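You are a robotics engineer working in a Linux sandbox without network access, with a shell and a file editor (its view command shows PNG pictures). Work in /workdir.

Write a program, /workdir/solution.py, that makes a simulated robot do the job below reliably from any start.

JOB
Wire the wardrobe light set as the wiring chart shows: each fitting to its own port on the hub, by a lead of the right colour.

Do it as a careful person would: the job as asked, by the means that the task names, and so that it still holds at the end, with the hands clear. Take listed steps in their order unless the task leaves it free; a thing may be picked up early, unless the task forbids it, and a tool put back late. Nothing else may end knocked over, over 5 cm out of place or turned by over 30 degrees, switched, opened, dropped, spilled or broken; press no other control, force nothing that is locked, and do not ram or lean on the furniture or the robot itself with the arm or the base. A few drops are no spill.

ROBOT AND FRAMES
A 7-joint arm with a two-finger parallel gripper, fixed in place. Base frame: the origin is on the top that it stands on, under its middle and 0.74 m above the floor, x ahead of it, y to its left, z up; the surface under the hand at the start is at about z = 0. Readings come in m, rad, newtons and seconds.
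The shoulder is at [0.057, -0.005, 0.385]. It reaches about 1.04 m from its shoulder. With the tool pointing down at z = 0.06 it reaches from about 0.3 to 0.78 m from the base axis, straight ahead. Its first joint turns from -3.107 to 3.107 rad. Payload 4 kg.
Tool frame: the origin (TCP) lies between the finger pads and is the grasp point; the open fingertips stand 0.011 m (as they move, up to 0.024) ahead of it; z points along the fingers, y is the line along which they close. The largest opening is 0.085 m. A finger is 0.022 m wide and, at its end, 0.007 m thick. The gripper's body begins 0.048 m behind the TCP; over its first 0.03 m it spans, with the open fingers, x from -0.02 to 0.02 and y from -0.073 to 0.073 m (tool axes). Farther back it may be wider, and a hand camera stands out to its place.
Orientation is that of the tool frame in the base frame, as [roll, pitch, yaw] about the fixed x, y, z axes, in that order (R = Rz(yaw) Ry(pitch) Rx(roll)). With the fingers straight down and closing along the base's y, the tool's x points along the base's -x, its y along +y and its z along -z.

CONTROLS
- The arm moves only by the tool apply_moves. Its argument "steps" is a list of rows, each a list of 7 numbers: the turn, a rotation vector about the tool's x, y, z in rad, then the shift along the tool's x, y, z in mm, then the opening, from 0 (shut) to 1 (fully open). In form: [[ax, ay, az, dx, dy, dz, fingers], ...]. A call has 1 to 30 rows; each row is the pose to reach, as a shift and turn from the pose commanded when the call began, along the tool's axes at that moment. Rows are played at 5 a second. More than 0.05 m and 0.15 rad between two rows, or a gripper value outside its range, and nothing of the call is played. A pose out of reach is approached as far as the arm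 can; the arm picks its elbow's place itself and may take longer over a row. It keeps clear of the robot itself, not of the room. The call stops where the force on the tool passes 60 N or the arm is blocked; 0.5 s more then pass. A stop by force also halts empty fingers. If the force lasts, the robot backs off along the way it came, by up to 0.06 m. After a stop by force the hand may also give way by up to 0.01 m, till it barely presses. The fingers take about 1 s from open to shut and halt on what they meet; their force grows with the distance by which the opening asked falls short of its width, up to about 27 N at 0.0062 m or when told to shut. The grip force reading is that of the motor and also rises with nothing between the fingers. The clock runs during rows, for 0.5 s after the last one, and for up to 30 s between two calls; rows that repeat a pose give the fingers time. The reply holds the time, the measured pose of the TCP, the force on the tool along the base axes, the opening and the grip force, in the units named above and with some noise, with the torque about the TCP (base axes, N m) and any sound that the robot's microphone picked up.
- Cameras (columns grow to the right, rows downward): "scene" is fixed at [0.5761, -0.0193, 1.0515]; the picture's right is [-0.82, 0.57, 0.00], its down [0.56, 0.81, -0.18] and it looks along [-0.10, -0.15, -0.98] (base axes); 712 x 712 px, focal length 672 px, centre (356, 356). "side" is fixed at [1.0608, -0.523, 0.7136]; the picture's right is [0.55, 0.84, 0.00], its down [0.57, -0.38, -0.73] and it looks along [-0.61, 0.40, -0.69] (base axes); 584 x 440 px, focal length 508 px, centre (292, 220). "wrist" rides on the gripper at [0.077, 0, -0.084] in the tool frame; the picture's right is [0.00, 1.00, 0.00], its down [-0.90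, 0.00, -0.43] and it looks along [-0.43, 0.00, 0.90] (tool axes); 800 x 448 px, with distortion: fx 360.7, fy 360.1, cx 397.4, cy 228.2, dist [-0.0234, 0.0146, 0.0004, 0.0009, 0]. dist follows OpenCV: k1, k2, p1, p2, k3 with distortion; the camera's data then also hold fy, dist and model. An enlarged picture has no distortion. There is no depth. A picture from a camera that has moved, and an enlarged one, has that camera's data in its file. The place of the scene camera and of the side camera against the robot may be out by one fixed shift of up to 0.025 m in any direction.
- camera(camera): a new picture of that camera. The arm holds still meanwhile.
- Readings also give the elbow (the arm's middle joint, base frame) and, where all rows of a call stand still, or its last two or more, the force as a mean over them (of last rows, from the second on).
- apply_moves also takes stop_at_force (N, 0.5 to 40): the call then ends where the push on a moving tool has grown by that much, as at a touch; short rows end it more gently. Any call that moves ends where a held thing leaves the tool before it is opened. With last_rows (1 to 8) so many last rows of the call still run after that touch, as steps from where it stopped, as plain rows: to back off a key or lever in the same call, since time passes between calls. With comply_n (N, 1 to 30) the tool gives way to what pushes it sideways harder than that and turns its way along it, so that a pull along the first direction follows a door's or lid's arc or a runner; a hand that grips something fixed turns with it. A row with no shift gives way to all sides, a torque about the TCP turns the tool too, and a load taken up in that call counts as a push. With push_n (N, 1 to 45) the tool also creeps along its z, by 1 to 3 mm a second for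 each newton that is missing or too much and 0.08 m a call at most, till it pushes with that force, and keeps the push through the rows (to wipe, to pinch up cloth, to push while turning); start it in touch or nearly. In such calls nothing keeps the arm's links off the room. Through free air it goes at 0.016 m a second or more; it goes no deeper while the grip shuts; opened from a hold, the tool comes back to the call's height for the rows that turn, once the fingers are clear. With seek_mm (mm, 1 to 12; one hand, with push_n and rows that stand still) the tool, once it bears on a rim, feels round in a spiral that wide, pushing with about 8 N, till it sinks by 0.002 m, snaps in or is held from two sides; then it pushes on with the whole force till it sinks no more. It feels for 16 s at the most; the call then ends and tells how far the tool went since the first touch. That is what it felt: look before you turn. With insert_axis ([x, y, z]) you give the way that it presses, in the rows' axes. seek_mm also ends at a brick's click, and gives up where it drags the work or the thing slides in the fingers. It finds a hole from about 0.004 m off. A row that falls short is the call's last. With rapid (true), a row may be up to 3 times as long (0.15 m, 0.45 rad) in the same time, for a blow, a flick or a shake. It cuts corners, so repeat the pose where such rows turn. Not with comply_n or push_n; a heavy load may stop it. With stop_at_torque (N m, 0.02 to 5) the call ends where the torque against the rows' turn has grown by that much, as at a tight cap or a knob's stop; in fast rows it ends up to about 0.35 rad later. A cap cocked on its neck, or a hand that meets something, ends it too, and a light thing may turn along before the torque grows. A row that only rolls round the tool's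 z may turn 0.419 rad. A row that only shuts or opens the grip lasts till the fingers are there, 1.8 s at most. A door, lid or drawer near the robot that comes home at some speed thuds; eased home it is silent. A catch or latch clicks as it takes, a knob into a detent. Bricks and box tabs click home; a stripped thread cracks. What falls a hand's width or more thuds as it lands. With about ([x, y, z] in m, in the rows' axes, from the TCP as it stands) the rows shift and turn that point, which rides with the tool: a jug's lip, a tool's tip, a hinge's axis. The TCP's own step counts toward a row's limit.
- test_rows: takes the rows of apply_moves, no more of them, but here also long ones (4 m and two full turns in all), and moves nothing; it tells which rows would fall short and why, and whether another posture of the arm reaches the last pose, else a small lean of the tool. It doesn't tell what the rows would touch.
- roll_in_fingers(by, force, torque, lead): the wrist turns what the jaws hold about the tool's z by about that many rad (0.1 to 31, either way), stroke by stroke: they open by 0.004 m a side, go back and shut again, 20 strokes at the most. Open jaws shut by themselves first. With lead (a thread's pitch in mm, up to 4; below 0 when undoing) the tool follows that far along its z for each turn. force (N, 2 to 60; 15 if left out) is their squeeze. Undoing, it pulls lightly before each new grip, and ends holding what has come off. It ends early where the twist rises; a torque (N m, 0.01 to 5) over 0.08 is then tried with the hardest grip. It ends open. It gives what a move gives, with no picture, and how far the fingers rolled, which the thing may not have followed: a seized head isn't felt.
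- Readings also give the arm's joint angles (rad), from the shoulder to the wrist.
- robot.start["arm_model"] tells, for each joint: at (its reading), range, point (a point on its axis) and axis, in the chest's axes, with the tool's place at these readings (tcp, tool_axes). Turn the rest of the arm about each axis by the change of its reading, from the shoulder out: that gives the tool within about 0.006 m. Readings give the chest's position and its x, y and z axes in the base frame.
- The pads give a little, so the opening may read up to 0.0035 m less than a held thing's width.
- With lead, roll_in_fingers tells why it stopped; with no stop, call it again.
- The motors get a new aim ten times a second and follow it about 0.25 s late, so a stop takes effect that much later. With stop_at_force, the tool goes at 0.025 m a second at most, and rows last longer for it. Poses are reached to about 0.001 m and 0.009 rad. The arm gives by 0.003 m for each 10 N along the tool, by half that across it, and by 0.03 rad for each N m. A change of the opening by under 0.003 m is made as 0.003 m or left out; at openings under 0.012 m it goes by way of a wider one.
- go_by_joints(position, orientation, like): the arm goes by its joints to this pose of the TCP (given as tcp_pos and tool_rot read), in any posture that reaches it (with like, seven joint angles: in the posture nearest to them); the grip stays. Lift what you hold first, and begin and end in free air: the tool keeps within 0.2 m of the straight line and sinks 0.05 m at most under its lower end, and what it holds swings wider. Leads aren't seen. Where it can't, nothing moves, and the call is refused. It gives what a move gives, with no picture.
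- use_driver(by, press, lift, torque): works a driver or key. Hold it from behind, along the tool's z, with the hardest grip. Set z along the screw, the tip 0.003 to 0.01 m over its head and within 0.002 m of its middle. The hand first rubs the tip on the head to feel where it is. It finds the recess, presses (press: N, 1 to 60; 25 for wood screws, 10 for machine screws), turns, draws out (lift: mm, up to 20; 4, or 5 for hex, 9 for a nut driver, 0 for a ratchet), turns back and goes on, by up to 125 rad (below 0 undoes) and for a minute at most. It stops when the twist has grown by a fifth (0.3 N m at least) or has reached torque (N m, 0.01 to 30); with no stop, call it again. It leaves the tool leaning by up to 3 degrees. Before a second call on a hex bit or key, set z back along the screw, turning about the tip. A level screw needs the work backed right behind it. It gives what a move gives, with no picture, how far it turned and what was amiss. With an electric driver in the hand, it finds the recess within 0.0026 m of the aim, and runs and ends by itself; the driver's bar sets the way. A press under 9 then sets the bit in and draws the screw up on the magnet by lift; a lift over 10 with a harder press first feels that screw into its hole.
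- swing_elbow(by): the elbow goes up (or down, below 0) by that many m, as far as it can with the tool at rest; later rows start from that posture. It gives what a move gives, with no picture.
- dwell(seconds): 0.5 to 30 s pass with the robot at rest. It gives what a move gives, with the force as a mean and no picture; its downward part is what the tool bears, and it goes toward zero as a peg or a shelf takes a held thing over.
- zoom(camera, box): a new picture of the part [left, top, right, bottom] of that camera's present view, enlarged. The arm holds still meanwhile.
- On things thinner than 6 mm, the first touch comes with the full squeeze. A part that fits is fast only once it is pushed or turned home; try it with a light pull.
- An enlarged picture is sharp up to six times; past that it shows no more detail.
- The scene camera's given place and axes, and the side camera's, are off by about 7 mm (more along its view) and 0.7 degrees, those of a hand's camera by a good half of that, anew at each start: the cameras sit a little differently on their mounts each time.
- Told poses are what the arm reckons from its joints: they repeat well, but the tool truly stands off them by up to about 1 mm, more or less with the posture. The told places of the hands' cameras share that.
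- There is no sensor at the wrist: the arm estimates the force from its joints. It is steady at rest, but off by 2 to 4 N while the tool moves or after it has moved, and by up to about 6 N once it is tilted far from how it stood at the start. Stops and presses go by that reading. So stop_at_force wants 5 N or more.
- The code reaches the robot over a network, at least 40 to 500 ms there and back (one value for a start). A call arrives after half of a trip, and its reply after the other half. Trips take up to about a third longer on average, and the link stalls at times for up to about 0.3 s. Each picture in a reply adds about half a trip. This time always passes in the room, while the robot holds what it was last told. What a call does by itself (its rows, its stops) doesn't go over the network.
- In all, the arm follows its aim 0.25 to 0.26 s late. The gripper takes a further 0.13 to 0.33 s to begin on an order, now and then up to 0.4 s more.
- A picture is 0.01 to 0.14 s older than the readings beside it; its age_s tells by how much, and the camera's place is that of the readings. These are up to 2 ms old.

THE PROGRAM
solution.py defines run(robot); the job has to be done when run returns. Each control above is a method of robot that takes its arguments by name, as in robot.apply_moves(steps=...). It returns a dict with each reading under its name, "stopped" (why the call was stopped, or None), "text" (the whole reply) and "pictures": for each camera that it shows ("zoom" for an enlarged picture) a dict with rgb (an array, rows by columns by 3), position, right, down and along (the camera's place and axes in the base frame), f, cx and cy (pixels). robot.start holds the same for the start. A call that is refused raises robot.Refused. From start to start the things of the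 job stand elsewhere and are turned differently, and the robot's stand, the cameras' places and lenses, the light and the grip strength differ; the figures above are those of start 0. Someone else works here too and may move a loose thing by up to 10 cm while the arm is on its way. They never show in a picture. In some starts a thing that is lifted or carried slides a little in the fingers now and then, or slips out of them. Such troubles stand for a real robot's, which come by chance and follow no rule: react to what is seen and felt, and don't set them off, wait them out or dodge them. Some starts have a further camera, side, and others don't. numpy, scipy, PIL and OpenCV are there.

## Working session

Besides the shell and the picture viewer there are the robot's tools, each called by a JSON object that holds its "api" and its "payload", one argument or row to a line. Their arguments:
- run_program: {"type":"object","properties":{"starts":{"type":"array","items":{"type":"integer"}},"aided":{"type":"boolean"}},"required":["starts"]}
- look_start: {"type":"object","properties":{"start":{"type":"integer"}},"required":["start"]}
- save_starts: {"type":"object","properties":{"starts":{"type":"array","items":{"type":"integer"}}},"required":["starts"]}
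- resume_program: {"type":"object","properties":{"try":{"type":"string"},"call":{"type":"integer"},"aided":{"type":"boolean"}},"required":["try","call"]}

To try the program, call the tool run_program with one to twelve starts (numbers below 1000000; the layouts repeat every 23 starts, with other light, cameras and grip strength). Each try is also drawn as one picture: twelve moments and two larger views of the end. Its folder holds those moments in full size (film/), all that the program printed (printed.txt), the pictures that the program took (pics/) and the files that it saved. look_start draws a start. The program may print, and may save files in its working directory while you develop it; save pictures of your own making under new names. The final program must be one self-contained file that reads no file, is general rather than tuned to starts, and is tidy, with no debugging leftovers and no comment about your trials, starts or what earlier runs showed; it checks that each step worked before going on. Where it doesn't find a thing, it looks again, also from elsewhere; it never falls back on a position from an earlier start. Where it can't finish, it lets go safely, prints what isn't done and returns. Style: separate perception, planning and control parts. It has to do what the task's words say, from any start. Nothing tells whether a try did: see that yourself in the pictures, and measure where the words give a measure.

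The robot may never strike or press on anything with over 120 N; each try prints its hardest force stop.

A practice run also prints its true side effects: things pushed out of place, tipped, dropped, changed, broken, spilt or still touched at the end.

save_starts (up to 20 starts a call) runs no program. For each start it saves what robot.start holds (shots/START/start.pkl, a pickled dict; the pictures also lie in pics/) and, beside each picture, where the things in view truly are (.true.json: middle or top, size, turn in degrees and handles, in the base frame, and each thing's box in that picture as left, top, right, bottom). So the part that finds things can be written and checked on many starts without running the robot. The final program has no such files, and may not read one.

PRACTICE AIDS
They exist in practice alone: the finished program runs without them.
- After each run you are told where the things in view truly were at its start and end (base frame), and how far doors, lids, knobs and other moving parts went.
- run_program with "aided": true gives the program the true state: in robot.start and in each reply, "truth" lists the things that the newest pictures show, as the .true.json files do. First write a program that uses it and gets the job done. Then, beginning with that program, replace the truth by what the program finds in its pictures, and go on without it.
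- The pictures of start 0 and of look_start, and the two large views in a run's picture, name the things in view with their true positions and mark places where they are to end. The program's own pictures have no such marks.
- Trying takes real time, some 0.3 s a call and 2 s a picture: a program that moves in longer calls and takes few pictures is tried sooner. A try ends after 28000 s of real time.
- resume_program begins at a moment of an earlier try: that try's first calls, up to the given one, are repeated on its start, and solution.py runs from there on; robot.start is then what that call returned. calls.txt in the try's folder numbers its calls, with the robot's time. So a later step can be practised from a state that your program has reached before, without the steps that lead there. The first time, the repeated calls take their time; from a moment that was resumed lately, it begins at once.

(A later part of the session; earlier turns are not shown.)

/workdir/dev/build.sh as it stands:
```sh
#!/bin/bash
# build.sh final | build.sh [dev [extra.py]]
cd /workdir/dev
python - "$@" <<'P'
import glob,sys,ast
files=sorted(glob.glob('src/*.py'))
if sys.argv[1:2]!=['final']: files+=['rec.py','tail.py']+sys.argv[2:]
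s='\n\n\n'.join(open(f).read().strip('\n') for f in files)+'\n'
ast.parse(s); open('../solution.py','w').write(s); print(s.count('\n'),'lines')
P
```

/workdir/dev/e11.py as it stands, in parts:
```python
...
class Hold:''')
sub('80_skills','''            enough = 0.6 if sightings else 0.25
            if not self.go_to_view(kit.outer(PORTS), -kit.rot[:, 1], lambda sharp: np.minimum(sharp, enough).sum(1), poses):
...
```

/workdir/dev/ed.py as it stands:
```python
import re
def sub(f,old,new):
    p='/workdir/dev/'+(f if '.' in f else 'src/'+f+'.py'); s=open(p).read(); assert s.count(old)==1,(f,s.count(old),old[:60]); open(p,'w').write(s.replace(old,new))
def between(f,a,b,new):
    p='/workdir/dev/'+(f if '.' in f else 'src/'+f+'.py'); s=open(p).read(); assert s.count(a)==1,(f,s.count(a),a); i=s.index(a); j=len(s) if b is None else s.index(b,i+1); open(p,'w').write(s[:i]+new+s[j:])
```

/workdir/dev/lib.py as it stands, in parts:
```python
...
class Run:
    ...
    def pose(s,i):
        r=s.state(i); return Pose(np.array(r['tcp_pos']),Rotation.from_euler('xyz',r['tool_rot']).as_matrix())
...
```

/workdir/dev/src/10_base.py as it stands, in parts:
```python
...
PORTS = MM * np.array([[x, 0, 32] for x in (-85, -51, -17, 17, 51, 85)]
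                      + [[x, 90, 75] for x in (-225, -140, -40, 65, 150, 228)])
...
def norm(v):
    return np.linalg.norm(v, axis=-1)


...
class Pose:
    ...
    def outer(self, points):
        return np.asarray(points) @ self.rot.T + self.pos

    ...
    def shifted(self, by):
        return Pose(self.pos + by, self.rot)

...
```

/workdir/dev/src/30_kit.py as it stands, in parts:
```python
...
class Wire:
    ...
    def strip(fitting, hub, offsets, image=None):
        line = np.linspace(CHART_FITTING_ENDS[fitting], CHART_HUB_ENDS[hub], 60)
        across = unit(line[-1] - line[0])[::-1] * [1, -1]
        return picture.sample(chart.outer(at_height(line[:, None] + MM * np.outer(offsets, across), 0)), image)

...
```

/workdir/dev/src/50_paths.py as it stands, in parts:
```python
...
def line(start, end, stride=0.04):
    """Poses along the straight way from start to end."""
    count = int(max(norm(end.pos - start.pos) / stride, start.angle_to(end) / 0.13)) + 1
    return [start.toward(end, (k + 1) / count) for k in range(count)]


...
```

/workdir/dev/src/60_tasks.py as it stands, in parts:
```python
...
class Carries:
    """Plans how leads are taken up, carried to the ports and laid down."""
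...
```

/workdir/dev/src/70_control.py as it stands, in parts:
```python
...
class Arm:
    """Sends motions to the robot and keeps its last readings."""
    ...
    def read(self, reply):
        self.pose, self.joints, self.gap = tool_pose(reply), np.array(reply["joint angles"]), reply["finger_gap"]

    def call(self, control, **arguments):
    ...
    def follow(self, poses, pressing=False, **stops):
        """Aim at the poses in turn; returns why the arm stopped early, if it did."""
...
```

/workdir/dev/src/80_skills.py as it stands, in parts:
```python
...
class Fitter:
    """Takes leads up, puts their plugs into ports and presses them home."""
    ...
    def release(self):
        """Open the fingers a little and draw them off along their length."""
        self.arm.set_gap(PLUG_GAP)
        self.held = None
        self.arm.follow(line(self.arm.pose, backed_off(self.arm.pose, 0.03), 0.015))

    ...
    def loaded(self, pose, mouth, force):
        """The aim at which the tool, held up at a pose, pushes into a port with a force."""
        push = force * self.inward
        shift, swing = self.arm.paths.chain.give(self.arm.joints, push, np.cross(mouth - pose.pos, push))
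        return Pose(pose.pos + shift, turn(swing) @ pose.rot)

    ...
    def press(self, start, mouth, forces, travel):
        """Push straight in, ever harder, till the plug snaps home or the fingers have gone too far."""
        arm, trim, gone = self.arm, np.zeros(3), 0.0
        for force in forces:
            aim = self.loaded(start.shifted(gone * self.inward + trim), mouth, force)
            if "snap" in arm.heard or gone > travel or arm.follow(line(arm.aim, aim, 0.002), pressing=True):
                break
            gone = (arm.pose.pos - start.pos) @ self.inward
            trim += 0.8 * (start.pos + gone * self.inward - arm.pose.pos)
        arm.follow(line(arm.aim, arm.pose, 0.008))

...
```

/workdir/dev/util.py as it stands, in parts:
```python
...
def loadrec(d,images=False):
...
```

```bash
cd /workdir/dev; python - <<'E'
import glob,re,numpy as np
rows=[]
for d in sorted(glob.glob('/workdir/runs/024_*')):
    L=open(d+'/log.txt').read().split('\n')
    for i,l in enumerate(L):
        if '] press ' in l and "gap []" in L[i-1] and "gap ['body" in L[i+1] and 'None' not in L[i-1]+L[i+1]:
            rows.append((float(L[i+1].split()[4]),float(L[i-1].split()[4]),d[-4:],l.split('press')[1].strip()))
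rows.sort()
for r in rows[:6]+rows[68:74]+rows[-18:]: print(*r)
E
```

```text
-1.4 3.3 1105 0.0109 [-0.0, 0.7, 1.2] F[1, -10, -1] s0 | [-0.0, 1.4, 1.4] F[1, -14, -1] s0 | [-0.4, 1.9, 1.5] F[-1, -20, 0] s0 | [-0.2, 7.6, -0.4] F[0, -19, -1] s1 | [-0.2, 7.6, -0.4] F[-1, 0, -1] s1
-1.3 3.4 1106 0.0109 [0.1, 1.3, 0.3] F[0, -15, -1] s0 | [0.2, 4.3, -0.1] F[-1, -15, 1] s1 | [0.0, 5.3, -0.1] F[0, -1, 1] s1
-1.2 2.6 1108 0.0106 [-0.0, 3.1, 0.8] F[0, -9, 2] s0 | [0.1, 4.7, 0.7] F[0, -16, 2] s1 | [0.1, 4.7, 0.6] F[-2, 0, 0] s1
-1.2 3.1 1109 0.0108 [0.2, 1.2, 0.6] F[1, -12, 1] s0 | [0.1, 4.8, 0.1] F[2, -14, 2] s1 | [0.1, 4.8, 0.1] F[0, 0, 0] s1
-1.2 3.4 1107 0.0106 [-0.1, 1.4, 1.4] F[-1, -13, 1] s0 | [-0.1, 2.1, 1.5] F[0, -17, 3] s0 | [0.1, 4.6, 1.4] F[1, -19, 3] s0 | [0.0, 6.4, 0.9] F[0, -24, 5] s1 | [0.1, 6.4, 0.9] F[-4, -1, -3] s1
-1.2 4.0 1046 0.0109 [0.0, 1.2, 0.7] F[2, -14, 4] s0 | [-0.1, 1.8, 0.6] F[3, -18, 4] s0 | [-0.2, 5.9, 0.1] F[1, -19, 3] s1 | [-0.2, 5.8, 0.1] F[0, -1, 1] s1
-0.7 5.0 1102 0.0108 [0.0, 0.3, -0.1] F[0, -13, 1] s0 | [0.1, 1.0, -0.3] F[0, -18, 2] s0 | [0.1, 2.1, -0.4] F[1, -22, 1] s0 | [0.1, 5.7, -0.7] F[2, -23, 3] s1 | [0.1, 5.7, -0.7] F[-1, -1, 3] s1
-0.6 1.4 1107 0.0106 [-0.1, 2.3, 0.2] F[2, -14, 1] s1 | [-0.2, 2.2, 0.2] F[1, -1, 0] s1
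-0.6 2.7 1103 0.0108 [-0.2, 1.7, 1.0] F[4, -14, 6] s0 | [0.0, 5.1, -0.3] F[3, -14, 4] s1 | [0.0, 5.1, -0.3] F[1, -1, 1] s1
-0.6 3.5 1103 0.0108 [0.0, 1.2, 0.7] F[0, -12, 2] s0 | [-0.2, 5.1, 0.7] F[-1, -15, 1] s1 | [-0.3, 5.0, 0.7] F[-1, -4, 1] s1
-0.6 3.8 1046 0.0109 [0.0, 0.7, 0.2] F[-1, -12, 3] s0 | [0.0, 4.8, -0.0] F[0, -13, 3] s1 | [0.0, 4.8, -0.0] F[-2, -1, 2] s1
-0.6 4.0 1100 0.0108 [-0.2, 1.9, -0.5] F[3, -10, 2] s0 | [-0.0, 4.6, -0.4] F[2, -13, 2] s1 | [-0.0, 4.5, -0.5] F[0, 2, 0] s1
0.2 4.0 1109 0.0108 [-0.0, 0.5, -0.2] F[1, -13, 1] s0 | [-0.2, 3.9, -0.3] F[2, -13, 1] s1 | [-0.2, 4.0, -0.3] F[1, -1, 0] s1
0.2 4.1 1107 0.0106 [-1.1, 2.9, 1.5] F[0, -9, 6] s0 | [-0.5, 3.6, 1.0] F[0, -15, 7] s0 | [-0.3, 6.7, 1.0] F[4, -14, 6] s1 | [-0.3, 6.8, 1.1] F[-1, 0, 2] s1
0.2 4.3 1100 0.0108 [0.1, 1.5, 0.5] F[2, -11, 1] s0 | [-0.1, 4.7, 0.7] F[2, -10, 1] s1 | [0.0, 4.8, 0.6] F[-2, 3, -2] s1
0.2 4.3 1105 0.0109 [-0.1, 0.6, 0.3] F[-2, -13, -3] s0 | [-0.2, 4.2, 0.4] F[-3, -12, 1] s1 | [-0.1, 4.2, 0.4] F[0, -3, -1] s1
0.3 -0.3 1107 0.0106 [0.0, 0.1, 0.1] F[-2, -1, 1] s1
0.3 1.9 1051 0.0108 [-0.1, 3.0, 0.4] F[1, -8, -3] s1 | [-0.1, 3.0, 0.4] F[0, 0, -2] s1
0.3 4.1 1101 0.0108 [0.2, 0.9, -0.1] F[1, -13, -2] s0 | [0.2, 3.9, -0.3] F[1, -14, -2] s1 | [0.3, 4.0, -0.3] F[0, -3, 1] s1
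0.3 4.3 1106 0.0109 [-0.2, 1.3, 1.2] F[1, -14, 1] s0 | [0.1, 1.9, 1.1] F[2, -18, 5] s0 | [0.0, 6.0, 0.6] F[1, -18, 3] s1 | [0.0, 6.0, 0.5] F[2, 0, -1] s1
0.4 4.2 1109 0.0108 [-0.0, 1.1, 0.1] F[1, -9, 3] s0 | [0.1, 4.2, -0.0] F[2, -10, 2] s1 | [0.1, 4.2, -0.1] F[1, 1, 1] s1
0.4 4.8 1101 0.0108 [0.1, 0.6, 0.1] F[1, -11, -1] s0 | [-0.3, 1.6, 0.4] F[3, -15, -2] s0 | [-0.1, 3.7, 0.2] F[2, -19, -2] s0 | [-0.1, 6.1, -0.4] F[3, -21, -2] s1 | [-0.1, 6.2, -0.3] F[2, 0, 0] s1
0.5 3.4 1107 0.0106 [-0.2, 1.1, 0.1] F[-2, -11, 2] s0 | [-0.3, 3.7, -0.0] F[-1, -11, 1] s1 | [-0.3, 3.7, -0.0] F[-2, 0, 0] s1
0.5 3.9 1102 0.0108 [-0.1, 0.6, 0.1] F[-2, -15, 0] s0 | [-0.3, 3.5, -0.0] F[-2, -14, 0] s1 | [-0.4, 3.7, 0.1] F[-3, -2, 1] s1
0.7 4.2 1106 0.0109 [-0.2, 0.5, 0.1] F[-1, -14, -1] s0 | [-0.2, 1.6, 0.1] F[-1, -17, -2] s0 | [0.1, 5.8, -0.3] F[-2, -18, -1] s1 | [0.0, 5.8, -0.4] F[0, 0, 0] s1
1.1 4.3 1051 0.0108 [0.2, 0.5, 0.1] F[-4, -12, -1] s0 | [0.1, 1.1, 0.1] F[-5, -14, 0] s0 | [0.2, 2.0, 0.2] F[-4, -17, -1] s0 | [-0.1, 5.7, -0.1] F[-4, -17, 0] s1 | [-0.2, 5.7, -0.1] F[-3, 2, 1] s1
1.3 2.7 1105 0.0109 [-0.0, 4.7, 0.6] F[-2, -9, -1] s1 | [0.1, 4.7, 0.6] F[-2, -2, -1] s1
1.4 3.2 1100 0.0108 [0.0, 2.3, 0.2] F[0, -9, 1] s0 | [0.2, 4.2, 0.2] F[-1, -15, 0] s1 | [-0.0, 4.2, 0.2] F[1, 0, -1] s1
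2.0 4.7 1105 0.0109 [-0.0, 1.0, 0.7] F[1, -10, -1] s0 | [0.1, 1.1, 0.8] F[0, -12, -2] s0 | [0.1, 1.5, 0.9] F[-1, -11, 2] s0 | [0.1, 1.9, 0.9] F[-1, -16, 2] s0 | [0.2, 3.7, 0.9] F[-3, -16, 1] s0 | [0.2, 3.7, 0.8] F[-3, 2, -2] s0
2.6 4.8 1100 0.0108 [-0.4, 0.4, 0.0] F[0, -9, -1] s0 | [-0.6, 1.2, -0.3] F[-1, -13, -1] s0 | [-0.5, 5.3, -0.2] F[0, -14, -2] s1 | [-0.5, 5.3, -0.2] F[0, 1, -2] s1
```

```bash
cd /workdir/dev; grep -B4 -A2 "3.7, -0.0\] F\[-1, -11, 1\]" ../runs/024_start1107/log.txt | cut -c1-140; sed -n '540,549p' ../runs/024_start1109/calls.txt | cut -c1-150; cat rec.py; python - <<'E'
from lib import *
R=Run('024_start1109'); print(R.kit.pos.tolist(),R.kit.rot.tolist(),R.error.tolist())
open('x1.py','w').write(f'''
def _run(robot):
    arm = Arm(robot); arm.opening = 0.0
    kit = Pose(np.array({R.kit.pos.tolist()}), np.array({R.kit.rot.tolist()}))
    f = Fitter(arm, None, Carries(arm.paths, kit, [])); mouth = kit.outer(PORTS[5]); p0 = arm.pose
    def truth(tag):
        r = arm.call("camera", camera="wrist")
        t = r["truth"]; t = t if isinstance(t, list) else sum(t.values(), [])
        print(tag, np.round((arm.pose.pos - p0.pos) @ kit.rot * 1000, 1), np.round(arm.force @ kit.rot), [x for x in t if "plug" in str(x) and norm(np.array(x.get("middle", [0, 0, 0])) - mouth) < 0.02][:1])
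    truth("start")
    for force in (12, 16, 20, 24):
        arm.follow(line(arm.aim, f.loaded(arm.pose, mouth, force), 0.002), pressing=True); truth(force)
    arm.follow(line(arm.aim, arm.pose, 0.008)); truth("unloaded")
    f.release(); truth("released")
''')
E
./build.sh dev x1.py
```

```text
[313 1197s] held [-3.1  0.  19.6] 0.002 -> [-3.1 -0.3 19.6] 0.005
[313 1197s] line_up 1 roll 0.48 hole [ 0.1 -0.   0. ]
[318 1210s] wiggle None [ 0.3 -0.7  0.3] F [ -2.6 -10.7   1.3]
[319 1211s] gap [] 3.4 [-0.014  0.019]
[322 1215s] press 0.0106 [-0.2, 1.1, 0.1] F[-2, -11, 2] s0 | [-0.3, 3.7, -0.0] F[-1, -11, 1] s1 | [-0.3, 3.7, -0.0] F[-2, 0, 0] s1
[325 1218s] gap ['body'] 0.5 [-0.002 -0.005]
[325 1218s] DID begin [2, 3, 4, 10, 11] 
540 1343.8 s apply_moves
541 1348.3 s apply_moves
542 1348.7 s zoom
543 1350.3 s apply_moves
544 1351.8 s apply_moves
545 1353.1 s apply_moves
546 1354.9 s apply_moves
547 1356.2 s apply_moves
548 1356.6 s zoom
549 1360.3 s apply_moves


class _Rec:
    def __init__(s, robot):
        import pickle
        s._r = robot; s.start = robot.start; s.Refused = robot.Refused; s._f = open('rec.pkl', 'wb'); s._n = 0; s.calls = 0
        s._dump('start', {}, robot.start)

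    def _dump(s, name, k, r):
        import pickle
        r = dict(r); r['pictures'] = {c: {a: b for a, b in p.items() if a != 'rgb'} for c, p in r.get('pictures', {}).items()}
        pickle.dump((name, k, r), s._f); s._f.flush()

    def __getattr__(s, name):
        def f(**k):
            r = getattr(s._r, name)(**k); s.calls += 1; s._dump(name, k, r); return r
        return f
[0.31009951605683006, 0.4384762037363013, -0.0002362870107817912] [[-0.0011146826226050375, 0.9999992733396517, -0.00045913268179429], [-0.9999948755406867, -0.0011132995979729948, 0.0030015756482068973], [0.0030010623148508334, 0.0004624761332030334, 0.9999953898597775]] [-0.0031383004593880017, -0.01225675264173636, 0.002228777914328256, 0.002570843913912725, 0.0010069131264376495, -0.011365742762870635]
2423 lines
```

{"api": "resume_program", "payload": {
  "try": "024_start1109",
  "call": 545,
  "aided": true
}}

```text
start 1109: the program ran to its end; ended at 1371 s after 14 calls; force stops 0; side effects: none; picture: runs/025_start1109/film.png
truly, at the start (base frame, m): blue lead middle [0.185, 0.799, 0.002]; blue plug middle [0.289, 0.84, 0.006], turned -80.0 degrees; blue plug middle [0.297, 0.797, 0.006], turned -80.0 degrees; white lead middle [0.278, 0.759, 0.002]; white plug middle [0.389, 0.781, 0.006], turned -95.0 degrees; white plug middle [0.385, 0.737, 0.006], turned -95.0 degrees; red lead middle [0.101, 0.661, 0.002]; red plug middle [0.213, 0.666, 0.006], turned -99.0 degrees; red plug middle [0.206, 0.622, 0.006], turned -99.0 degrees; white lead middle [0.181, 0.278, 0.002]; white plug middle [0.292, 0.27, 0.006], turned -105.0 degrees; white plug middle [0.28, 0.228, 0.006], turned -105.0 degrees; blue lead middle [0.248, 0.186, 0.002]; blue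 plug middle [0.359, 0.193, 0.006], turned -98.0 degrees; blue plug middle [0.353, 0.149, 0.006], turned -98.0 degrees; white lead middle [0.322, 0.081, 0.002]
truly, at the end (base frame, m): blue lead middle [0.265, 0.601, 0.034]; blue plug middle [0.387, 0.665, 0.076], turned 90.0 degrees; blue plug middle [0.297, 0.491, 0.032], turned 90.0 degrees; white lead middle [0.165, 0.437, 0.011]; white plug middle [-0.001, 0.442, 0.006], turned -80.0 degrees; white plug middle [0.296, 0.354, 0.033], turned 92.0 degrees; red lead middle [0.268, 0.54, 0.032]; red plug middle [0.387, 0.48, 0.076], turned 88.0 degrees; red plug middle [0.296, 0.525, 0.032], turned -90.0 degrees; white lead middle [0.264, 0.503, 0.028]; white plug middle [0.296, 0.423, 0.032], turned -90.0 degrees; white plug middle [0.387, 0.58, 0.076], turned -90.0 degrees; blue lead middle [0.253, 0.351, 0.028]; blue plug middle [0.297, 0.457, 0.032], turned -90.0 degrees; blue plug middle [0.386, 0.29, 0.076], turned -90.0 degrees; white lead middle [0.269, 0.275, 0.037]
start [0. 0. 0.] [1. 1. 1.] []
12 [-0.   1.4  0.5] [  5. -22.  -4.] []
16 [-0.   5.5  0.6] [  7. -27.  -7.] []
20 [-0.   6.1  0.7] [ 11. -42.  -6.] []
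24 [-0.2  6.2  0.8] [ 1.  0. -1.] []
unloaded [-0.2  6.1  0.7] [ 1.  0. -1.] []
released [-2.3  9.2 30.9] [0. 2. 0.] []
```

```bash
cd /workdir/dev; cat ../runs/025_start1109/log.txt; python - <<'E'
from lib import *
L=loadrec('025_start1109')
print(str(L[0][2].get('truth'))[:900])
for n,k,r in L:
    t=r.get('truth'); s=str(t)
    m=re.findall(r"\[(0\.29\d*), (0\.35\d*), (0\.03\d*)\]",s)
    print(n,r.get('tcp_pos'),r.get('wrist_force'),r.get('stopped'),m[:1])
E
```

```text
[8 20s] STOP stopped in row 4: the arm was blocked (hand on something outside); the commanded pose is n [ 0.3 -0.8 -0.5]
[14 27s] END
[{'name': 'blue lead', 'centre': [0.265, 0.601, 0.034], 'corners': [[0.366, 0.664, 0.077], [0.267, 0.667, 0.043], [0.218, 0.521, 0.017], [0.276, 0.491, 0.033]], 'top_z': 0.081}, {'name': 'blue plug', 'centre': [0.387, 0.665, 0.076], 'size': [0.011, 0.011, 0.046], 'yaw': 90.0, 'tilt': 88, 'foot_top_z': [0.068, 0.084]}, {'name': 'blue plug', 'centre': [0.297, 0.491, 0.032], 'size': [0.011, 0.011, 0.046], 'yaw': 90.0, 'tilt': 89, 'foot_top_z': [0.026, 0.038]}, {'name': 'white lead', 'centre': [0.165, 0.439, 0.011], 'corners': [[0.275, 0.355, 0.034], [0.019, 0.445, 0.006], [0.019, 0.445, 0.006], [0.275, 0.355, 0.034]], 'top_z': 0.036}, {'name': 'white plug', 'centre': [-0.001, 0.442, 0.006], 'size': [0.011, 0.011, 0.046], 'yaw': -80.0, 'tilt': 90, 'foot_top_z': [-0.001, 0.012]}, {'name': 'white plug', 'centre': [0.295, 0.355, 0.033], 'size': [0.011, 0.011, 0.046], 'yaw': 90.0, 'tilt': 88, 'f
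start [0.2932, 0.3544, 0.0513] [1.4, -0.6, 0.9] None [('0.295', '0.355', '0.033')]
camera None None None [('0.295', '0.355', '0.033')]
apply_moves [0.2946, 0.3544, 0.0518] [-21.6, -5.1, -4.3] None [('0.297', '0.355', '0.033')]
camera None None None [('0.297', '0.355', '0.033')]
apply_moves [0.2987, 0.3544, 0.0519] [-27.4, -6.6, -7.4] None [('0.297', '0.354', '0.033')]
camera None None None [('0.297', '0.354', '0.033')]
apply_moves [0.2993, 0.3544, 0.052] [-41.8, -10.5, -5.7] None [('0.296', '0.354', '0.033')]
camera None None None [('0.296', '0.354', '0.033')]
apply_moves [0.2994, 0.3546, 0.0521] [0.3, -0.8, -0.5] stopped in row 4: the arm was blocked (hand on something outside); the commanded pose is now the measured one [('0.296', '0.354', '0.033')]
camera None None None [('0.296', '0.354', '0.033')]
apply_moves [0.2993, 0.3546, 0.052] [0.2, -0.7, -0.7] None [('0.296', '0.354', '0.033')]
camera None None None [('0.296', '0.354', '0.033')]
apply_moves [0.299, 0.3553, 0.0522] [-0.4, 1.2, -0.7] None [('0.296', '0.354', '0.033')]
apply_moves [0.3024, 0.3568, 0.0822] [1.8, -0.3, 0.3] None [('0.296', '0.354', '0.033')]
camera None None None [('0.296', '0.354', '0.033')]
```

```bash
cd /workdir/dev; rm -rf src_v5; cp -r src src_v5; python - <<'E'
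from ed import *
sub('80_skills','''        """Push straight in, ever harder, till the plug snaps home or the fingers have gone too far."""
        arm, trim, gone = self.arm, np.zeros(3), 0.0
        for force in forces:
            aim = self.loaded(start.shifted(gone * self.inward + trim), mouth, force)
            if "snap" in arm.heard or gone > travel or arm.follow(line(arm.aim, aim, 0.002), pressing=True):
                break
''','''        """Push straight in, ever harder, till the plug snaps or the fingers have gone too far.

        The catch snaps a little before the seat, so the last push is then given once more.
        """
        arm, trim, gone, force = self.arm, np.zeros(3), 0.0, forces[0]
        for harder in forces:
            snapped = "snap" in arm.heard
            force = force if snapped else harder
            aim = self.loaded(start.shifted(gone * self.inward + trim), mouth, force)
            if gone > travel or arm.follow(line(arm.aim, aim, 0.002), pressing=True) or snapped:
                break
''')
E
./build.sh dev; python -c "print([(s,s%23) for s in range(1110,1123)])"
```

```text
2413 lines
[(1110, 6), (1111, 7), (1112, 8), (1113, 9), (1114, 10), (1115, 11), (1116, 12), (1117, 13), (1118, 14), (1119, 15), (1120, 16), (1121, 17), (1122, 18)]
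```

{"api": "run_program", "payload": {
  "starts": [1110,1111,1112,1113,1114,1115,1116,1117,1118,1119,1120,1121]
}}

```text
start 1110: the program ran to its end; ended at 1219 s after 571 calls; force stops 0; side effects: none; picture: runs/026_start1110/film.png
truly, at the start (base frame, m): blue lead middle [0.824, -0.375, 0.002]; blue plug middle [0.778, -0.477, 0.006], turned 144.0 degrees; blue plug middle [0.742, -0.451, 0.006], turned 144.0 degrees; white lead middle [0.818, -0.285, 0.003]; white plug middle [0.748, -0.372, 0.006], turned 131.0 degrees; white plug middle [0.722, -0.339, 0.006], turned 133.0 degrees; red lead middle [0.741, -0.287, 0.003]; red plug middle [0.651, -0.354, 0.005], turned 118.0 degrees; red plug middle [0.633, -0.313, 0.006], turned 115.0 degrees; white lead middle [0.609, -0.005, 0.002]; white plug middle [0.548, -0.097, 0.006], turned 135.0 degrees; white plug middle [0.517, -0.066, 0.006], turned 135.0 degrees; blue lead middle [0.374, 0.081, 0.002]; blue plug middle [0.335, -0.024, 0.006], turned 148.0 degrees; blue plug middle [0.298, 0.0, 0.006], turned 148.0 degrees; white lead middle [0.425, 0.184, 0.002]
truly, at the end (base frame, m): blue lead middle [0.652, -0.245, 0.032]; blue plug middle [0.621, -0.39, 0.076], turned -45.0 degrees; blue plug middle [0.562, -0.203, 0.032], turned 135.0 degrees; white lead middle [0.436, -0.025, 0.036]; white plug middle [0.301, -0.07, 0.075], turned -46.0 degrees; white plug middle [0.489, -0.131, 0.032], turned 135.0 degrees; red lead middle [0.607, -0.178, 0.045]; red plug middle [0.586, -0.227, 0.033], turned 135.0 degrees; red plug middle [0.49, -0.259, 0.075], turned 135.0 degrees; white lead middle [0.608, -0.206, 0.035]; white plug middle [0.514, -0.155, 0.032], turned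 134.0 degrees; white plug middle [0.561, -0.33, 0.076], turned 135.0 degrees; blue lead middle [0.479, -0.078, 0.039]; blue plug middle [0.356, -0.125, 0.076], turned -46.0 degrees; blue plug middle [0.538, -0.179, 0.032], turned 136.0 degrees; white lead middle [0.479, -0.06, 0.044]
Wired: LEFT DOOR to A (blue).
Wired: SPOT to 1 (white).
Wired: DRIVER to IN (red).
Wired: DRAWER to 3 (white).
Wired: RIGHT DOOR to B (blue).
Wired: HINGE to 2 (white).

start 1111: the program ran to its end; ended at 1345 s after 600 calls; force stops 0; side effects: none; picture: runs/026_start1111/film.png
truly, at the start (base frame, m): blue lead middle [0.101, 0.701, 0.003]; blue plug middle [0.213, 0.718, 0.006], turned -93.0 degrees; blue plug middle [0.207, 0.671, 0.006], turned -93.0 degrees; white lead middle [0.216, 0.675, 0.002]; white plug middle [0.308, 0.737, 0.006], turned -67.0 degrees; white plug middle [0.325, 0.696, 0.006], turned -67.0 degrees; red lead middle [0.094, 0.588, 0.002]; red plug middle [0.204, 0.605, 0.006], turned -93.0 degrees; red plug middle [0.202, 0.561, 0.006], turned -93.0 degrees; white lead middle [0.132, 0.342, 0.002]; white plug middle [0.241, 0.36, 0.006], turned -92.0 degrees; white plug middle [0.24, 0.316, 0.006], turned -92.0 degrees; blue lead middle [0.168, 0.155, 0.002]; blue plug middle [0.271, 0.197, 0.006], turned -79.0 degrees; blue plug middle [0.28, 0.154, 0.006], turned -79.0 degrees; white lead middle [0.221, 0.047, 0.002]
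truly, at the end (base frame, m): blue lead middle [0.261, 0.355, 0.029]; blue plug middle [0.386, 0.29, 0.076], turned -89.0 degrees; blue plug middle [0.297, 0.457, 0.032], turned -90.0 degrees; white lead middle [0.261, 0.327, 0.032]; white plug middle [0.297, 0.355, 0.032], turned -90.0 degrees; white plug middle [0.387, 0.375, 0.075], turned -90.0 degrees; red lead middle [0.255, 0.463, 0.035]; red plug middle [0.386, 0.48, 0.076], turned 90.0 degrees; red plug middle [0.297, 0.525, 0.032], turned 90.0 degrees; white lead middle [0.259, 0.503, 0.03]; white plug middle [0.297, 0.423, 0.032], turned -90.0 degrees; white plug middle [0.387, 0.58, 0.076], turned -90.0 degrees; blue lead middle [0.262, 0.589, 0.024]; blue plug middle [0.297, 0.491, 0.032], turned -90.0 degrees; blue plug middle [0.387, 0.665, 0.076], turned -90.0 degrees; white lead middle [0.274, 0.282, 0.031]
Wired: LEFT DOOR to A (blue).
Wired: SPOT to 1 (white).
Wired: DRIVER to IN (red).
Wired: DRAWER to 3 (white).
Wired: RIGHT DOOR to B (blue).
Wired: HINGE to 2 (white).

start 1112: the program ran to its end; ended at 1096 s after 524 calls; force stops 0; side effects: none; picture: runs/026_start1112/film.png
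truly, at the start (base frame, m): blue lead middle [0.629, 0.179, 0.002]; blue plug middle [0.697, 0.09, 0.006], turned -154.0 degrees; blue plug middle [0.657, 0.071, 0.006], turned -154.0 degrees; white lead middle [0.373, 0.128, 0.003]; white plug middle [0.482, 0.12, 0.005], turned -108.0 degrees; white plug middle [0.473, 0.076, 0.005], turned -108.0 degrees; red lead middle [0.331, 0.088, 0.003]; red plug middle [0.386, -0.015, 0.005], turned -158.0 degrees; red plug middle [0.342, -0.017, 0.006], turned -162.0 degrees; white lead middle [0.105, -0.228, 0.003]; white plug middle [0.214, -0.252, 0.005], turned -112.0 degrees; white plug middle [0.195, -0.291, 0.006], turned -114.0 degrees; blue lead middle [0.048, -0.253, 0.003]; blue plug middle [0.125, -0.327, 0.006], turned -147.0 degrees; blue plug middle [0.103, -0.352, 0.006], turned -141.0 degrees; white lead middle [-0.077, -0.346, 0.002]
truly, at the end (base frame, m): blue lead middle [0.223, -0.137, 0.025]; blue plug middle [0.266, -0.28, 0.076], turned -135.0 degrees; blue plug middle [0.321, -0.099, 0.032], turned -135.0 degrees; white lead middle [0.338, -0.019, 0.028]; white plug middle [0.471, -0.075, 0.075], turned -135.0 degrees; white plug middle [0.297, -0.122, 0.032], turned -136.0 degrees; red lead middle [0.299, -0.055, 0.032]; red plug middle [0.369, -0.051, 0.032], turned -135.0 degrees; red plug middle [0.401, -0.146, 0.075], turned -136.0 degrees; white lead middle [0.239, -0.209, 0.052]; white plug middle [0.273, -0.147, 0.032], turned -135.0 degrees; white plug middle [0.211, -0.335, 0.075], turned -136.0 degrees; blue lead middle [0.391, 0.033, 0.029]; blue plug middle [0.531, -0.015, 0.076], turned -135.0 degrees; blue plug middle [0.345, -0.074, 0.032], turned -136.0 degrees; white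 lead middle [0.202, -0.173, 0.03]
Wired: LEFT DOOR to A (blue).
Wired: SPOT to 1 (white).
Wired: DRIVER to IN (red).
Wired: DRAWER to 3 (white).
Wired: RIGHT DOOR to B (blue).
Wired: HINGE to 2 (white).

start 1113: the program ran to its end; ended at 1432 s after 592 calls; force stops 0; side effects: none; picture: runs/026_start1113/film.png
truly, at the start (base frame, m): blue lead middle [0.343, 0.772, 0.002]; blue plug middle [0.453, 0.789, 0.006], turned -93.0 degrees; blue plug middle [0.451, 0.745, 0.006], turned -93.0 degrees; white lead middle [0.254, 0.718, 0.002]; white plug middle [0.364, 0.731, 0.006], turned -95.0 degrees; white plug middle [0.36, 0.687, 0.006], turned -95.0 degrees; red lead middle [0.125, 0.543, 0.002]; red plug middle [0.208, 0.618, 0.006], turned -59.0 degrees; red plug middle [0.23, 0.58, 0.006], turned -59.0 degrees; white lead middle [0.166, 0.263, 0.003]; white plug middle [0.277, 0.261, 0.005], turned -102.0 degrees; white plug middle [0.267, 0.218, 0.005], turned -102.0 degrees; blue lead middle [0.247, 0.277, 0.002]; blue plug middle [0.358, 0.287, 0.006], turned -96.0 degrees; blue plug middle [0.353, 0.243, 0.006], turned -96.0 degrees; white lead middle [0.39, 0.001, 0.002]
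truly, at the end (base frame, m): blue lead middle [0.26, 0.577, 0.03]; blue plug middle [0.296, 0.491, 0.032], turned -90.0 degrees; blue plug middle [0.387, 0.665, 0.076], turned -89.0 degrees; white lead middle [0.266, 0.322, 0.036]; white plug middle [0.387, 0.375, 0.076], turned 90.0 degrees; white plug middle [0.297, 0.355, 0.032], turned 90.0 degrees; red lead middle [0.257, 0.461, 0.044]; red plug middle [0.297, 0.525, 0.032], turned 90.0 degrees; red plug middle [0.387, 0.48, 0.075], turned -90.0 degrees; white lead middle [0.256, 0.515, 0.03]; white plug middle [0.387, 0.58, 0.075], turned 91.0 degrees; white plug middle [0.297, 0.423, 0.032], turned -91.0 degrees; blue lead middle [0.254, 0.351, 0.027]; blue plug middle [0.296, 0.457, 0.032], turned -90.0 degrees; blue plug middle [0.387, 0.29, 0.075], turned -90.0 degrees; white lead middle [0.273, 0.282, 0.031]
Wired: LEFT DOOR to A (blue).
Wired: SPOT to 1 (white).
Wired: DRIVER to IN (red).
Wired: DRAWER to 3 (white).
Wired: RIGHT DOOR to B (blue).
Wired: HINGE to 2 (white).

start 1114: the program ran to its end; ended at 1316 s after 573 calls; force stops 0; side effects: none; picture: runs/026_start1114/film.png
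truly, at the start (base frame, m): blue lead middle [0.758, -0.478, 0.002]; blue plug middle [0.67, -0.547, 0.006], turned 117.0 degrees; blue plug middle [0.65, -0.508, 0.006], turned 117.0 degrees; white lead middle [0.79, -0.281, 0.002]; white plug middle [0.716, -0.364, 0.006], turned 127.0 degrees; white plug middle [0.69, -0.329, 0.006], turned 127.0 degrees; red lead middle [0.69, -0.143, 0.002]; red plug middle [0.589, -0.191, 0.006], turned 104.0 degrees; red plug middle [0.578, -0.148, 0.006], turned 104.0 degrees; white lead middle [0.421, 0.105, 0.002]; white plug middle [0.399, -0.003, 0.006], turned 158.0 degrees; white plug middle [0.359, 0.013, 0.006], turned 158.0 degrees; blue lead middle [0.31, 0.144, 0.002]; blue plug middle [0.296, 0.033, 0.006], turned 161.0 degrees; blue plug middle [0.255, 0.047, 0.006], turned 162.0 degrees; white lead middle [0.344, 0.215, 0.003]
truly, at the end (base frame, m): blue lead middle [0.409, -0.09, 0.034]; blue plug middle [0.467, -0.179, 0.032], turned -44.0 degrees; blue plug middle [0.285, -0.125, 0.076], turned -44.0 degrees; white lead middle [0.368, -0.036, 0.024]; white plug middle [0.23, -0.07, 0.076], turned 135.0 degrees; white plug middle [0.419, -0.131, 0.032], turned 136.0 degrees; red lead middle [0.504, -0.155, 0.033]; red plug middle [0.515, -0.227, 0.032], turned 135.0 degrees; red plug middle [0.42, -0.259, 0.075], turned 135.0 degrees; white lead middle [0.533, -0.21, 0.029]; white plug middle [0.443, -0.155, 0.032], turned 134.0 degrees; white plug middle [0.49, -0.33, 0.075], turned 135.0 degrees; blue lead middle [0.56, -0.265, 0.035]; blue plug middle [0.55, -0.39, 0.076], turned 136.0 degrees; blue plug middle [0.491, -0.203, 0.032], turned 135.0 degrees; white lead middle [0.393, -0.063,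 0.03]
Wired: LEFT DOOR to A (blue).
Wired: SPOT to 1 (white).
Wired: DRIVER to IN (red).
Wired: DRAWER to 3 (white).
Wired: RIGHT DOOR to B (blue).
Wired: HINGE to 2 (white).

start 1115: the program ran to its end; ended at 1426 s after 639 calls; force stops 0; side effects: none; picture: runs/026_start1115/film.png
truly, at the start (base frame, m): blue lead middle [0.113, 0.738, 0.002]; blue plug middle [0.196, 0.812, 0.006], turned -60.0 degrees; blue plug middle [0.218, 0.774, 0.006], turned -60.0 degrees; white lead middle [0.209, 0.744, 0.004]; white plug middle [0.323, 0.747, 0.006], turned -120.0 degrees; white plug middle [0.302, 0.709, 0.006], turned -120.0 degrees; red lead middle [0.211, 0.586, 0.002]; red plug middle [0.298, 0.655, 0.006], turned -63.0 degrees; red plug middle [0.318, 0.616, 0.006], turned -63.0 degrees; white lead middle [0.146, 0.267, 0.002]; white plug middle [0.254, 0.294, 0.006], turned -87.0 degrees; white plug middle [0.256, 0.25, 0.006], turned -87.0 degrees; blue lead middle [0.156, 0.194, 0.003]; blue plug middle [0.268, 0.195, 0.006], turned -100.0 degrees; blue plug middle [0.255, 0.143, 0.006], turned -105.0 degrees; white lead middle [0.242, 0.156, 0.002]
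truly, at the end (base frame, m): blue lead middle [0.258, 0.345, 0.039]; blue plug middle [0.297, 0.457, 0.032], turned 90.0 degrees; blue plug middle [0.387, 0.29, 0.076], turned -91.0 degrees; white lead middle [0.268, 0.405, 0.042]; white plug middle [0.297, 0.355, 0.032], turned -90.0 degrees; white plug middle [0.387, 0.375, 0.075], turned 90.0 degrees; red lead middle [0.253, 0.464, 0.044]; red plug middle [0.387, 0.48, 0.075], turned 90.0 degrees; red plug middle [0.297, 0.525, 0.033], turned -90.0 degrees; white lead middle [0.26, 0.506, 0.025]; white plug middle [0.296, 0.423, 0.032], turned -90.0 degrees; white plug middle [0.387, 0.58, 0.076], turned -90.0 degrees; blue lead middle [0.293, 0.584, 0.032]; blue plug middle [0.297, 0.491, 0.032], turned 90.0 degrees; blue plug middle [0.387, 0.665, 0.076], turned -91.0 degrees; white lead middle [0.256, 0.276, 0.028]
Wired: LEFT DOOR to A (blue).
Wired: SPOT to 1 (white).
Wired: DRIVER to IN (red).
Wired: DRAWER to 3 (white).
Wired: RIGHT DOOR to B (blue).
Wired: HINGE to 2 (white).

start 1116: the program ran to its end; ended at 1448 s after 597 calls; force stops 0; side effects: none; picture: runs/026_start1116/film.png
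truly, at the start (base frame, m): blue lead middle [0.182, -0.235, 0.002]; blue plug middle [0.128, -0.137, 0.006], turned 18.0 degrees; blue plug middle [0.17, -0.124, 0.006], turned 18.0 degrees; white lead middle [0.406, -0.167, 0.002]; white plug middle [0.296, -0.153, 0.006], turned 71.0 degrees; white plug middle [0.31, -0.111, 0.006], turned 71.0 degrees; red lead middle [0.47, -0.109, 0.002]; red plug middle [0.377, -0.047, 0.006], turned 45.0 degrees; red plug middle [0.408, -0.016, 0.006], turned 45.0 degrees; white lead middle [0.693, 0.167, 0.002]; white plug middle [0.586, 0.195, 0.006], turned 64.0 degrees; white plug middle [0.605, 0.235, 0.006], turned 64.0 degrees; blue lead middle [0.735, 0.262, 0.002]; blue plug middle [0.628, 0.292, 0.006], turned 63.0 degrees; blue plug middle [0.648, 0.331, 0.006], turned 63.0 degrees; white lead middle [0.793, 0.334, 0.002]
truly, at the end (base frame, m): blue lead middle [0.529, 0.156, 0.033]; blue plug middle [0.457, 0.099, 0.032], turned 46.0 degrees; blue plug middle [0.512, 0.28, 0.075], turned 45.0 degrees; white lead middle [0.584, 0.188, 0.027]; white plug middle [0.567, 0.335, 0.076], turned 45.0 degrees; white plug middle [0.505, 0.147, 0.032], turned 45.0 degrees; red lead middle [0.482, 0.061, 0.032]; red plug middle [0.409, 0.05, 0.033], turned 45.0 degrees; red plug middle [0.377, 0.146, 0.076], turned 45.0 degrees; white lead middle [0.439, 0.019, 0.028]; white plug middle [0.307, 0.075, 0.076], turned 45.0 degrees; white plug middle [0.481, 0.123, 0.032], turned 44.0 degrees; blue lead middle [0.388, -0.034, 0.032]; blue plug middle [0.247, 0.015, 0.076], turned 45.0 degrees; blue plug middle [0.433, 0.074, 0.032], turned 45.0 degrees; white lead middle [0.545, 0.125, 0.044]
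Wired: LEFT DOOR to A (blue).
Wired: SPOT to 1 (white).
Wired: DRIVER to IN (red).
Wired: DRAWER to 3 (white).
Wired: RIGHT DOOR to B (blue).
Wired: HINGE to 2 (white).

start 1117: the program ran to its end; ended at 1149 s after 570 calls; force stops 0; side effects: none; picture: runs/026_start1117/film.png
truly, at the start (base frame, m): blue lead middle [0.892, 0.245, 0.002]; blue plug middle [0.9, 0.134, 0.006], turned 173.0 degrees; blue plug middle [0.856, 0.14, 0.006], turned 173.0 degrees; white lead middle [0.835, 0.351, 0.002]; white plug middle [0.813, 0.242, 0.006], turned 157.0 degrees; white plug middle [0.772, 0.259, 0.006], turned 157.0 degrees; red lead middle [0.658, 0.429, 0.002]; red plug middle [0.624, 0.323, 0.006], turned 151.0 degrees; red plug middle [0.586, 0.345, 0.006], turned 151.0 degrees; white lead middle [0.376, 0.401, 0.002]; white plug middle [0.429, 0.304, 0.006], turned -163.0 degrees; white plug middle [0.387, 0.29, 0.006], turned -163.0 degrees; blue lead middle [0.185, 0.405, 0.002]; blue plug middle [0.217, 0.298, 0.006], turned -175.0 degrees; blue plug middle [0.173, 0.294, 0.006], turned -175.0 degrees; white lead middle [0.046, 0.392, 0.002]
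truly, at the end (base frame, m): blue lead middle [0.652, 0.282, 0.037]; blue plug middle [0.541, 0.253, 0.033], turned -180.0 degrees; blue plug middle [0.715, 0.163, 0.076], turned -180.0 degrees; white lead middle [0.575, 0.272, 0.034]; white plug middle [0.63, 0.163, 0.075], turned 2.0 degrees; white plug middle [0.473, 0.253, 0.032], turned 179.0 degrees; red lead middle [0.522, 0.298, 0.031]; red plug middle [0.575, 0.253, 0.032], turned 180.0 degrees; red plug middle [0.53, 0.163, 0.075], turned 180.0 degrees; white lead middle [0.329, 0.295, 0.029]; white plug middle [0.439, 0.253, 0.033], turned -180.0 degrees; white plug middle [0.262, 0.163, 0.076], turned 179.0 degrees; blue lead middle [0.401, 0.296, 0.027]; blue plug middle [0.507, 0.253, 0.032], turned -180.0 degrees; blue plug middle [0.34, 0.163, 0.075], turned 180.0 degrees; white lead middle [0.372, 0.286, 0.036]
Wired: LEFT DOOR to A (blue).
Wired: SPOT to 1 (white).
Wired: DRIVER to IN (red).
Wired: DRAWER to 3 (white).
Wired: RIGHT DOOR to B (blue).
Wired: HINGE to 2 (white).

start 1118: the program ran to its end; ended at 1573 s after 648 calls; force stops 0; side effects: none; picture: runs/026_start1118/film.png
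truly, at the start (base frame, m): blue lead middle [0.258, -0.191, 0.002]; blue plug middle [0.16, -0.138, 0.006], turned 50.0 degrees; blue plug middle [0.189, -0.104, 0.006], turned 50.0 degrees; white lead middle [0.434, -0.154, 0.003]; white plug middle [0.336, -0.101, 0.006], turned 50.0 degrees; white plug middle [0.365, -0.066, 0.006], turned 50.0 degrees; red lead middle [0.332, -0.099, 0.002]; red plug middle [0.261, -0.013, 0.006], turned 28.0 degrees; red plug middle [0.3, 0.008, 0.006], turned 28.0 degrees; white lead middle [0.628, 0.142, 0.002]; white plug middle [0.593, 0.247, 0.006], turned 7.0 degrees; white plug middle [0.636, 0.253, 0.006], turned 7.0 degrees; blue lead middle [0.706, 0.27, 0.002]; blue plug middle [0.626, 0.348, 0.006], turned 40.0 degrees; blue plug middle [0.657, 0.368, 0.006], turned 36.0 degrees; white lead middle [0.786, 0.255, 0.002]
truly, at the end (base frame, m): blue lead middle [0.545, 0.131, 0.031]; blue plug middle [0.511, 0.28, 0.076], turned 43.0 degrees; blue plug middle [0.457, 0.099, 0.032], turned 45.0 degrees; white lead middle [0.573, 0.186, 0.056]; white plug middle [0.505, 0.147, 0.032], turned 46.0 degrees; white plug middle [0.567, 0.335, 0.075], turned -136.0 degrees; red lead middle [0.474, 0.081, 0.041]; red plug middle [0.409, 0.051, 0.032], turned -135.0 degrees; red plug middle [0.377, 0.146, 0.076], turned -134.0 degrees; white lead middle [0.439, 0.019, 0.028]; white plug middle [0.307, 0.075, 0.075], turned 45.0 degrees; white plug middle [0.481, 0.122, 0.032], turned 45.0 degrees; blue lead middle [0.381, -0.027, 0.03]; blue plug middle [0.433, 0.074, 0.032], turned 44.0 degrees; blue plug middle [0.247, 0.015, 0.076], turned 45.0 degrees; white lead middle [0.518, 0.106, 0.044]
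Wired: LEFT DOOR to A (blue).
Wired: SPOT to 1 (white).
Wired: DRIVER to IN (red).
Wired: DRAWER to 3 (white).
Wired: RIGHT DOOR to B (blue).
Wired: HINGE to 2 (white).

start 1119: the program ran to its end; ended at 1430 s after 598 calls; force stops 0; side effects: none; picture: runs/026_start1119/film.png
truly, at the start (base frame, m): blue lead middle [0.187, 0.467, 0.002]; blue plug middle [0.298, 0.483, 0.006], turned -93.0 degrees; blue plug middle [0.295, 0.439, 0.006], turned -93.0 degrees; white lead middle [0.296, 0.356, 0.002]; white plug middle [0.387, 0.42, 0.006], turned -66.0 degrees; white plug middle [0.405, 0.38, 0.006], turned -66.0 degrees; red lead middle [0.176, 0.28, 0.002]; red plug middle [0.287, 0.273, 0.006], turned -105.0 degrees; red plug middle [0.276, 0.231, 0.006], turned -105.0 degrees; white lead middle [0.201, -0.109, 0.002]; white plug middle [0.306, -0.072, 0.006], turned -82.0 degrees; white plug middle [0.312, -0.115, 0.006], turned -82.0 degrees; blue lead middle [0.211, -0.225, 0.002]; blue plug middle [0.314, -0.183, 0.006], turned -79.0 degrees; blue plug middle [0.323, -0.226, 0.006], turned -79.0 degrees; white lead middle [0.254, -0.364, 0.002]
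truly, at the end (base frame, m): blue lead middle [0.256, 0.014, 0.025]; blue plug middle [0.386, -0.06, 0.076], turned -90.0 degrees; blue plug middle [0.296, 0.107, 0.032], turned -90.0 degrees; white lead middle [0.263, 0.158, 0.031]; white plug middle [0.296, 0.073, 0.032], turned -90.0 degrees; white plug middle [0.386, 0.23, 0.076], turned -90.0 degrees; red lead middle [0.253, 0.12, 0.031]; red plug middle [0.387, 0.13, 0.075], turned 91.0 degrees; red plug middle [0.297, 0.175, 0.032], turned 89.0 degrees; white lead middle [0.268, -0.059, 0.025]; white plug middle [0.387, -0.138, 0.075], turned -90.0 degrees; white plug middle [0.297, 0.039, 0.032], turned -91.0 degrees; blue lead middle [0.254, 0.249, 0.028]; blue plug middle [0.386, 0.315, 0.075], turned -90.0 degrees; blue plug middle [0.296, 0.141, 0.032], turned -90.0 degrees; white lead middle [0.25, 0.041, 0.039]
Setback: the arm has no way on from here.
Wired: LEFT DOOR to A (blue).
Wired: SPOT to 1 (white).
Wired: DRIVER to IN (red).
Wired: DRAWER to 3 (white).
Wired: RIGHT DOOR to B (blue).
Wired: HINGE to 2 (white).

start 1120: the program ran to its end; ended at 158 s after 43 calls; force stops 0; side effects: none; picture: runs/026_start1120/film.png
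truly, at the start (base frame, m): blue lead middle [0.322, 0.331, 0.002]; blue plug middle [0.428, 0.365, 0.006], turned -84.0 degrees; blue plug middle [0.433, 0.321, 0.006], turned -84.0 degrees; white lead middle [0.107, 0.263, 0.003]; white plug middle [0.218, 0.294, 0.006], turned -82.0 degrees; white plug middle [0.212, 0.254, 0.006], turned -82.0 degrees; red lead middle [0.184, 0.204, 0.002]; red plug middle [0.292, 0.176, 0.006], turned -116.0 degrees; red plug middle [0.273, 0.136, 0.006], turned -116.0 degrees; white lead middle [0.124, -0.234, 0.003]; white plug middle [0.216, -0.168, 0.005], turned -59.0 degrees; white plug middle [0.227, -0.206, 0.005], turned -61.0 degrees; blue lead middle [0.192, -0.292, 0.003]; blue plug middle [0.299, -0.264, 0.005], turned -86.0 degrees; blue plug middle [0.303, -0.305, 0.005], turned -90.0 degrees; white lead middle [0.126, -0.327, 0.002]
truly, at the end (base frame, m): blue lead middle [0.322, 0.331, 0.002]; blue plug middle [0.428, 0.365, 0.006], turned -84.0 degrees; blue plug middle [0.433, 0.321, 0.006], turned -84.0 degrees; white lead middle [0.107, 0.263, 0.003]; white plug middle [0.218, 0.294, 0.006], turned -82.0 degrees; white plug middle [0.212, 0.254, 0.006], turned -82.0 degrees; red lead middle [0.184, 0.204, 0.002]; red plug middle [0.292, 0.176, 0.006], turned -116.0 degrees; red plug middle [0.273, 0.136, 0.006], turned -116.0 degrees; white lead middle [0.124, -0.234, 0.003]; white plug middle [0.216, -0.168, 0.005], turned -59.0 degrees; white plug middle [0.227, -0.206, 0.005], turned -61.0 degrees; blue lead middle [0.192, -0.292, 0.003]; blue plug middle [0.299, -0.264, 0.005], turned -86.0 degrees; blue plug middle [0.303, -0.305, 0.005], turned -90.0 degrees; white lead middle [0.126,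 -0.327, 0.002]
Not done: nothing is wired, as the chart could not be read.

start 1121: the program ran to its end; ended at 1371 s after 603 calls; force stops 0; side effects: none; picture: runs/026_start1121/film.png
truly, at the start (base frame, m): blue lead middle [0.345, 0.746, 0.002]; blue plug middle [0.416, 0.831, 0.006], turned -51.0 degrees; blue plug middle [0.444, 0.797, 0.006], turned -51.0 degrees; white lead middle [0.146, 0.617, 0.003]; white plug middle [0.255, 0.616, 0.005], turned -101.0 degrees; white plug middle [0.252, 0.582, 0.005], turned -97.0 degrees; red lead middle [0.2, 0.632, 0.002]; red plug middle [0.29, 0.657, 0.006], turned -105.0 degrees; red plug middle [0.323, 0.609, 0.006], turned -87.0 degrees; white lead middle [0.199, 0.271, 0.002]; white plug middle [0.31, 0.266, 0.006], turned -104.0 degrees; white plug middle [0.3, 0.223, 0.006], turned -104.0 degrees; blue lead middle [0.198, 0.118, 0.002]; blue plug middle [0.296, 0.172, 0.006], turned -73.0 degrees; blue plug middle [0.309, 0.13, 0.006], turned -73.0 degrees; white lead middle [0.314, 0.038, 0.002]
truly, at the end (base frame, m): blue lead middle [0.266, 0.577, 0.043]; blue plug middle [0.387, 0.665, 0.076], turned 88.0 degrees; blue plug middle [0.297, 0.491, 0.032], turned -91.0 degrees; white lead middle [0.255, 0.527, 0.025]; white plug middle [0.387, 0.58, 0.075], turned -90.0 degrees; white plug middle [0.297, 0.423, 0.032], turned -90.0 degrees; red lead middle [0.271, 0.541, 0.042]; red plug middle [0.387, 0.48, 0.076], turned 75.0 degrees; red plug middle [0.297, 0.525, 0.032], turned -89.0 degrees; white lead middle [0.256, 0.278, 0.029]; white plug middle [0.297, 0.389, 0.032], turned -90.0 degrees; white plug middle [0.386, 0.212, 0.076], turned -89.0 degrees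; blue lead middle [0.253, 0.351, 0.028]; blue plug middle [0.297, 0.457, 0.032], turned -90.0 degrees; blue plug middle [0.387, 0.29, 0.075], turned -90.0 degrees; white lead middle [0.256, 0.397, 0.036]
Wired: LEFT DOOR to A (blue).
Wired: SPOT to 1 (white).
Wired: DRIVER to IN (red).
Wired: DRAWER to 3 (white).
Wired: RIGHT DOOR to B (blue).
Wired: HINGE to 2 (white).
```

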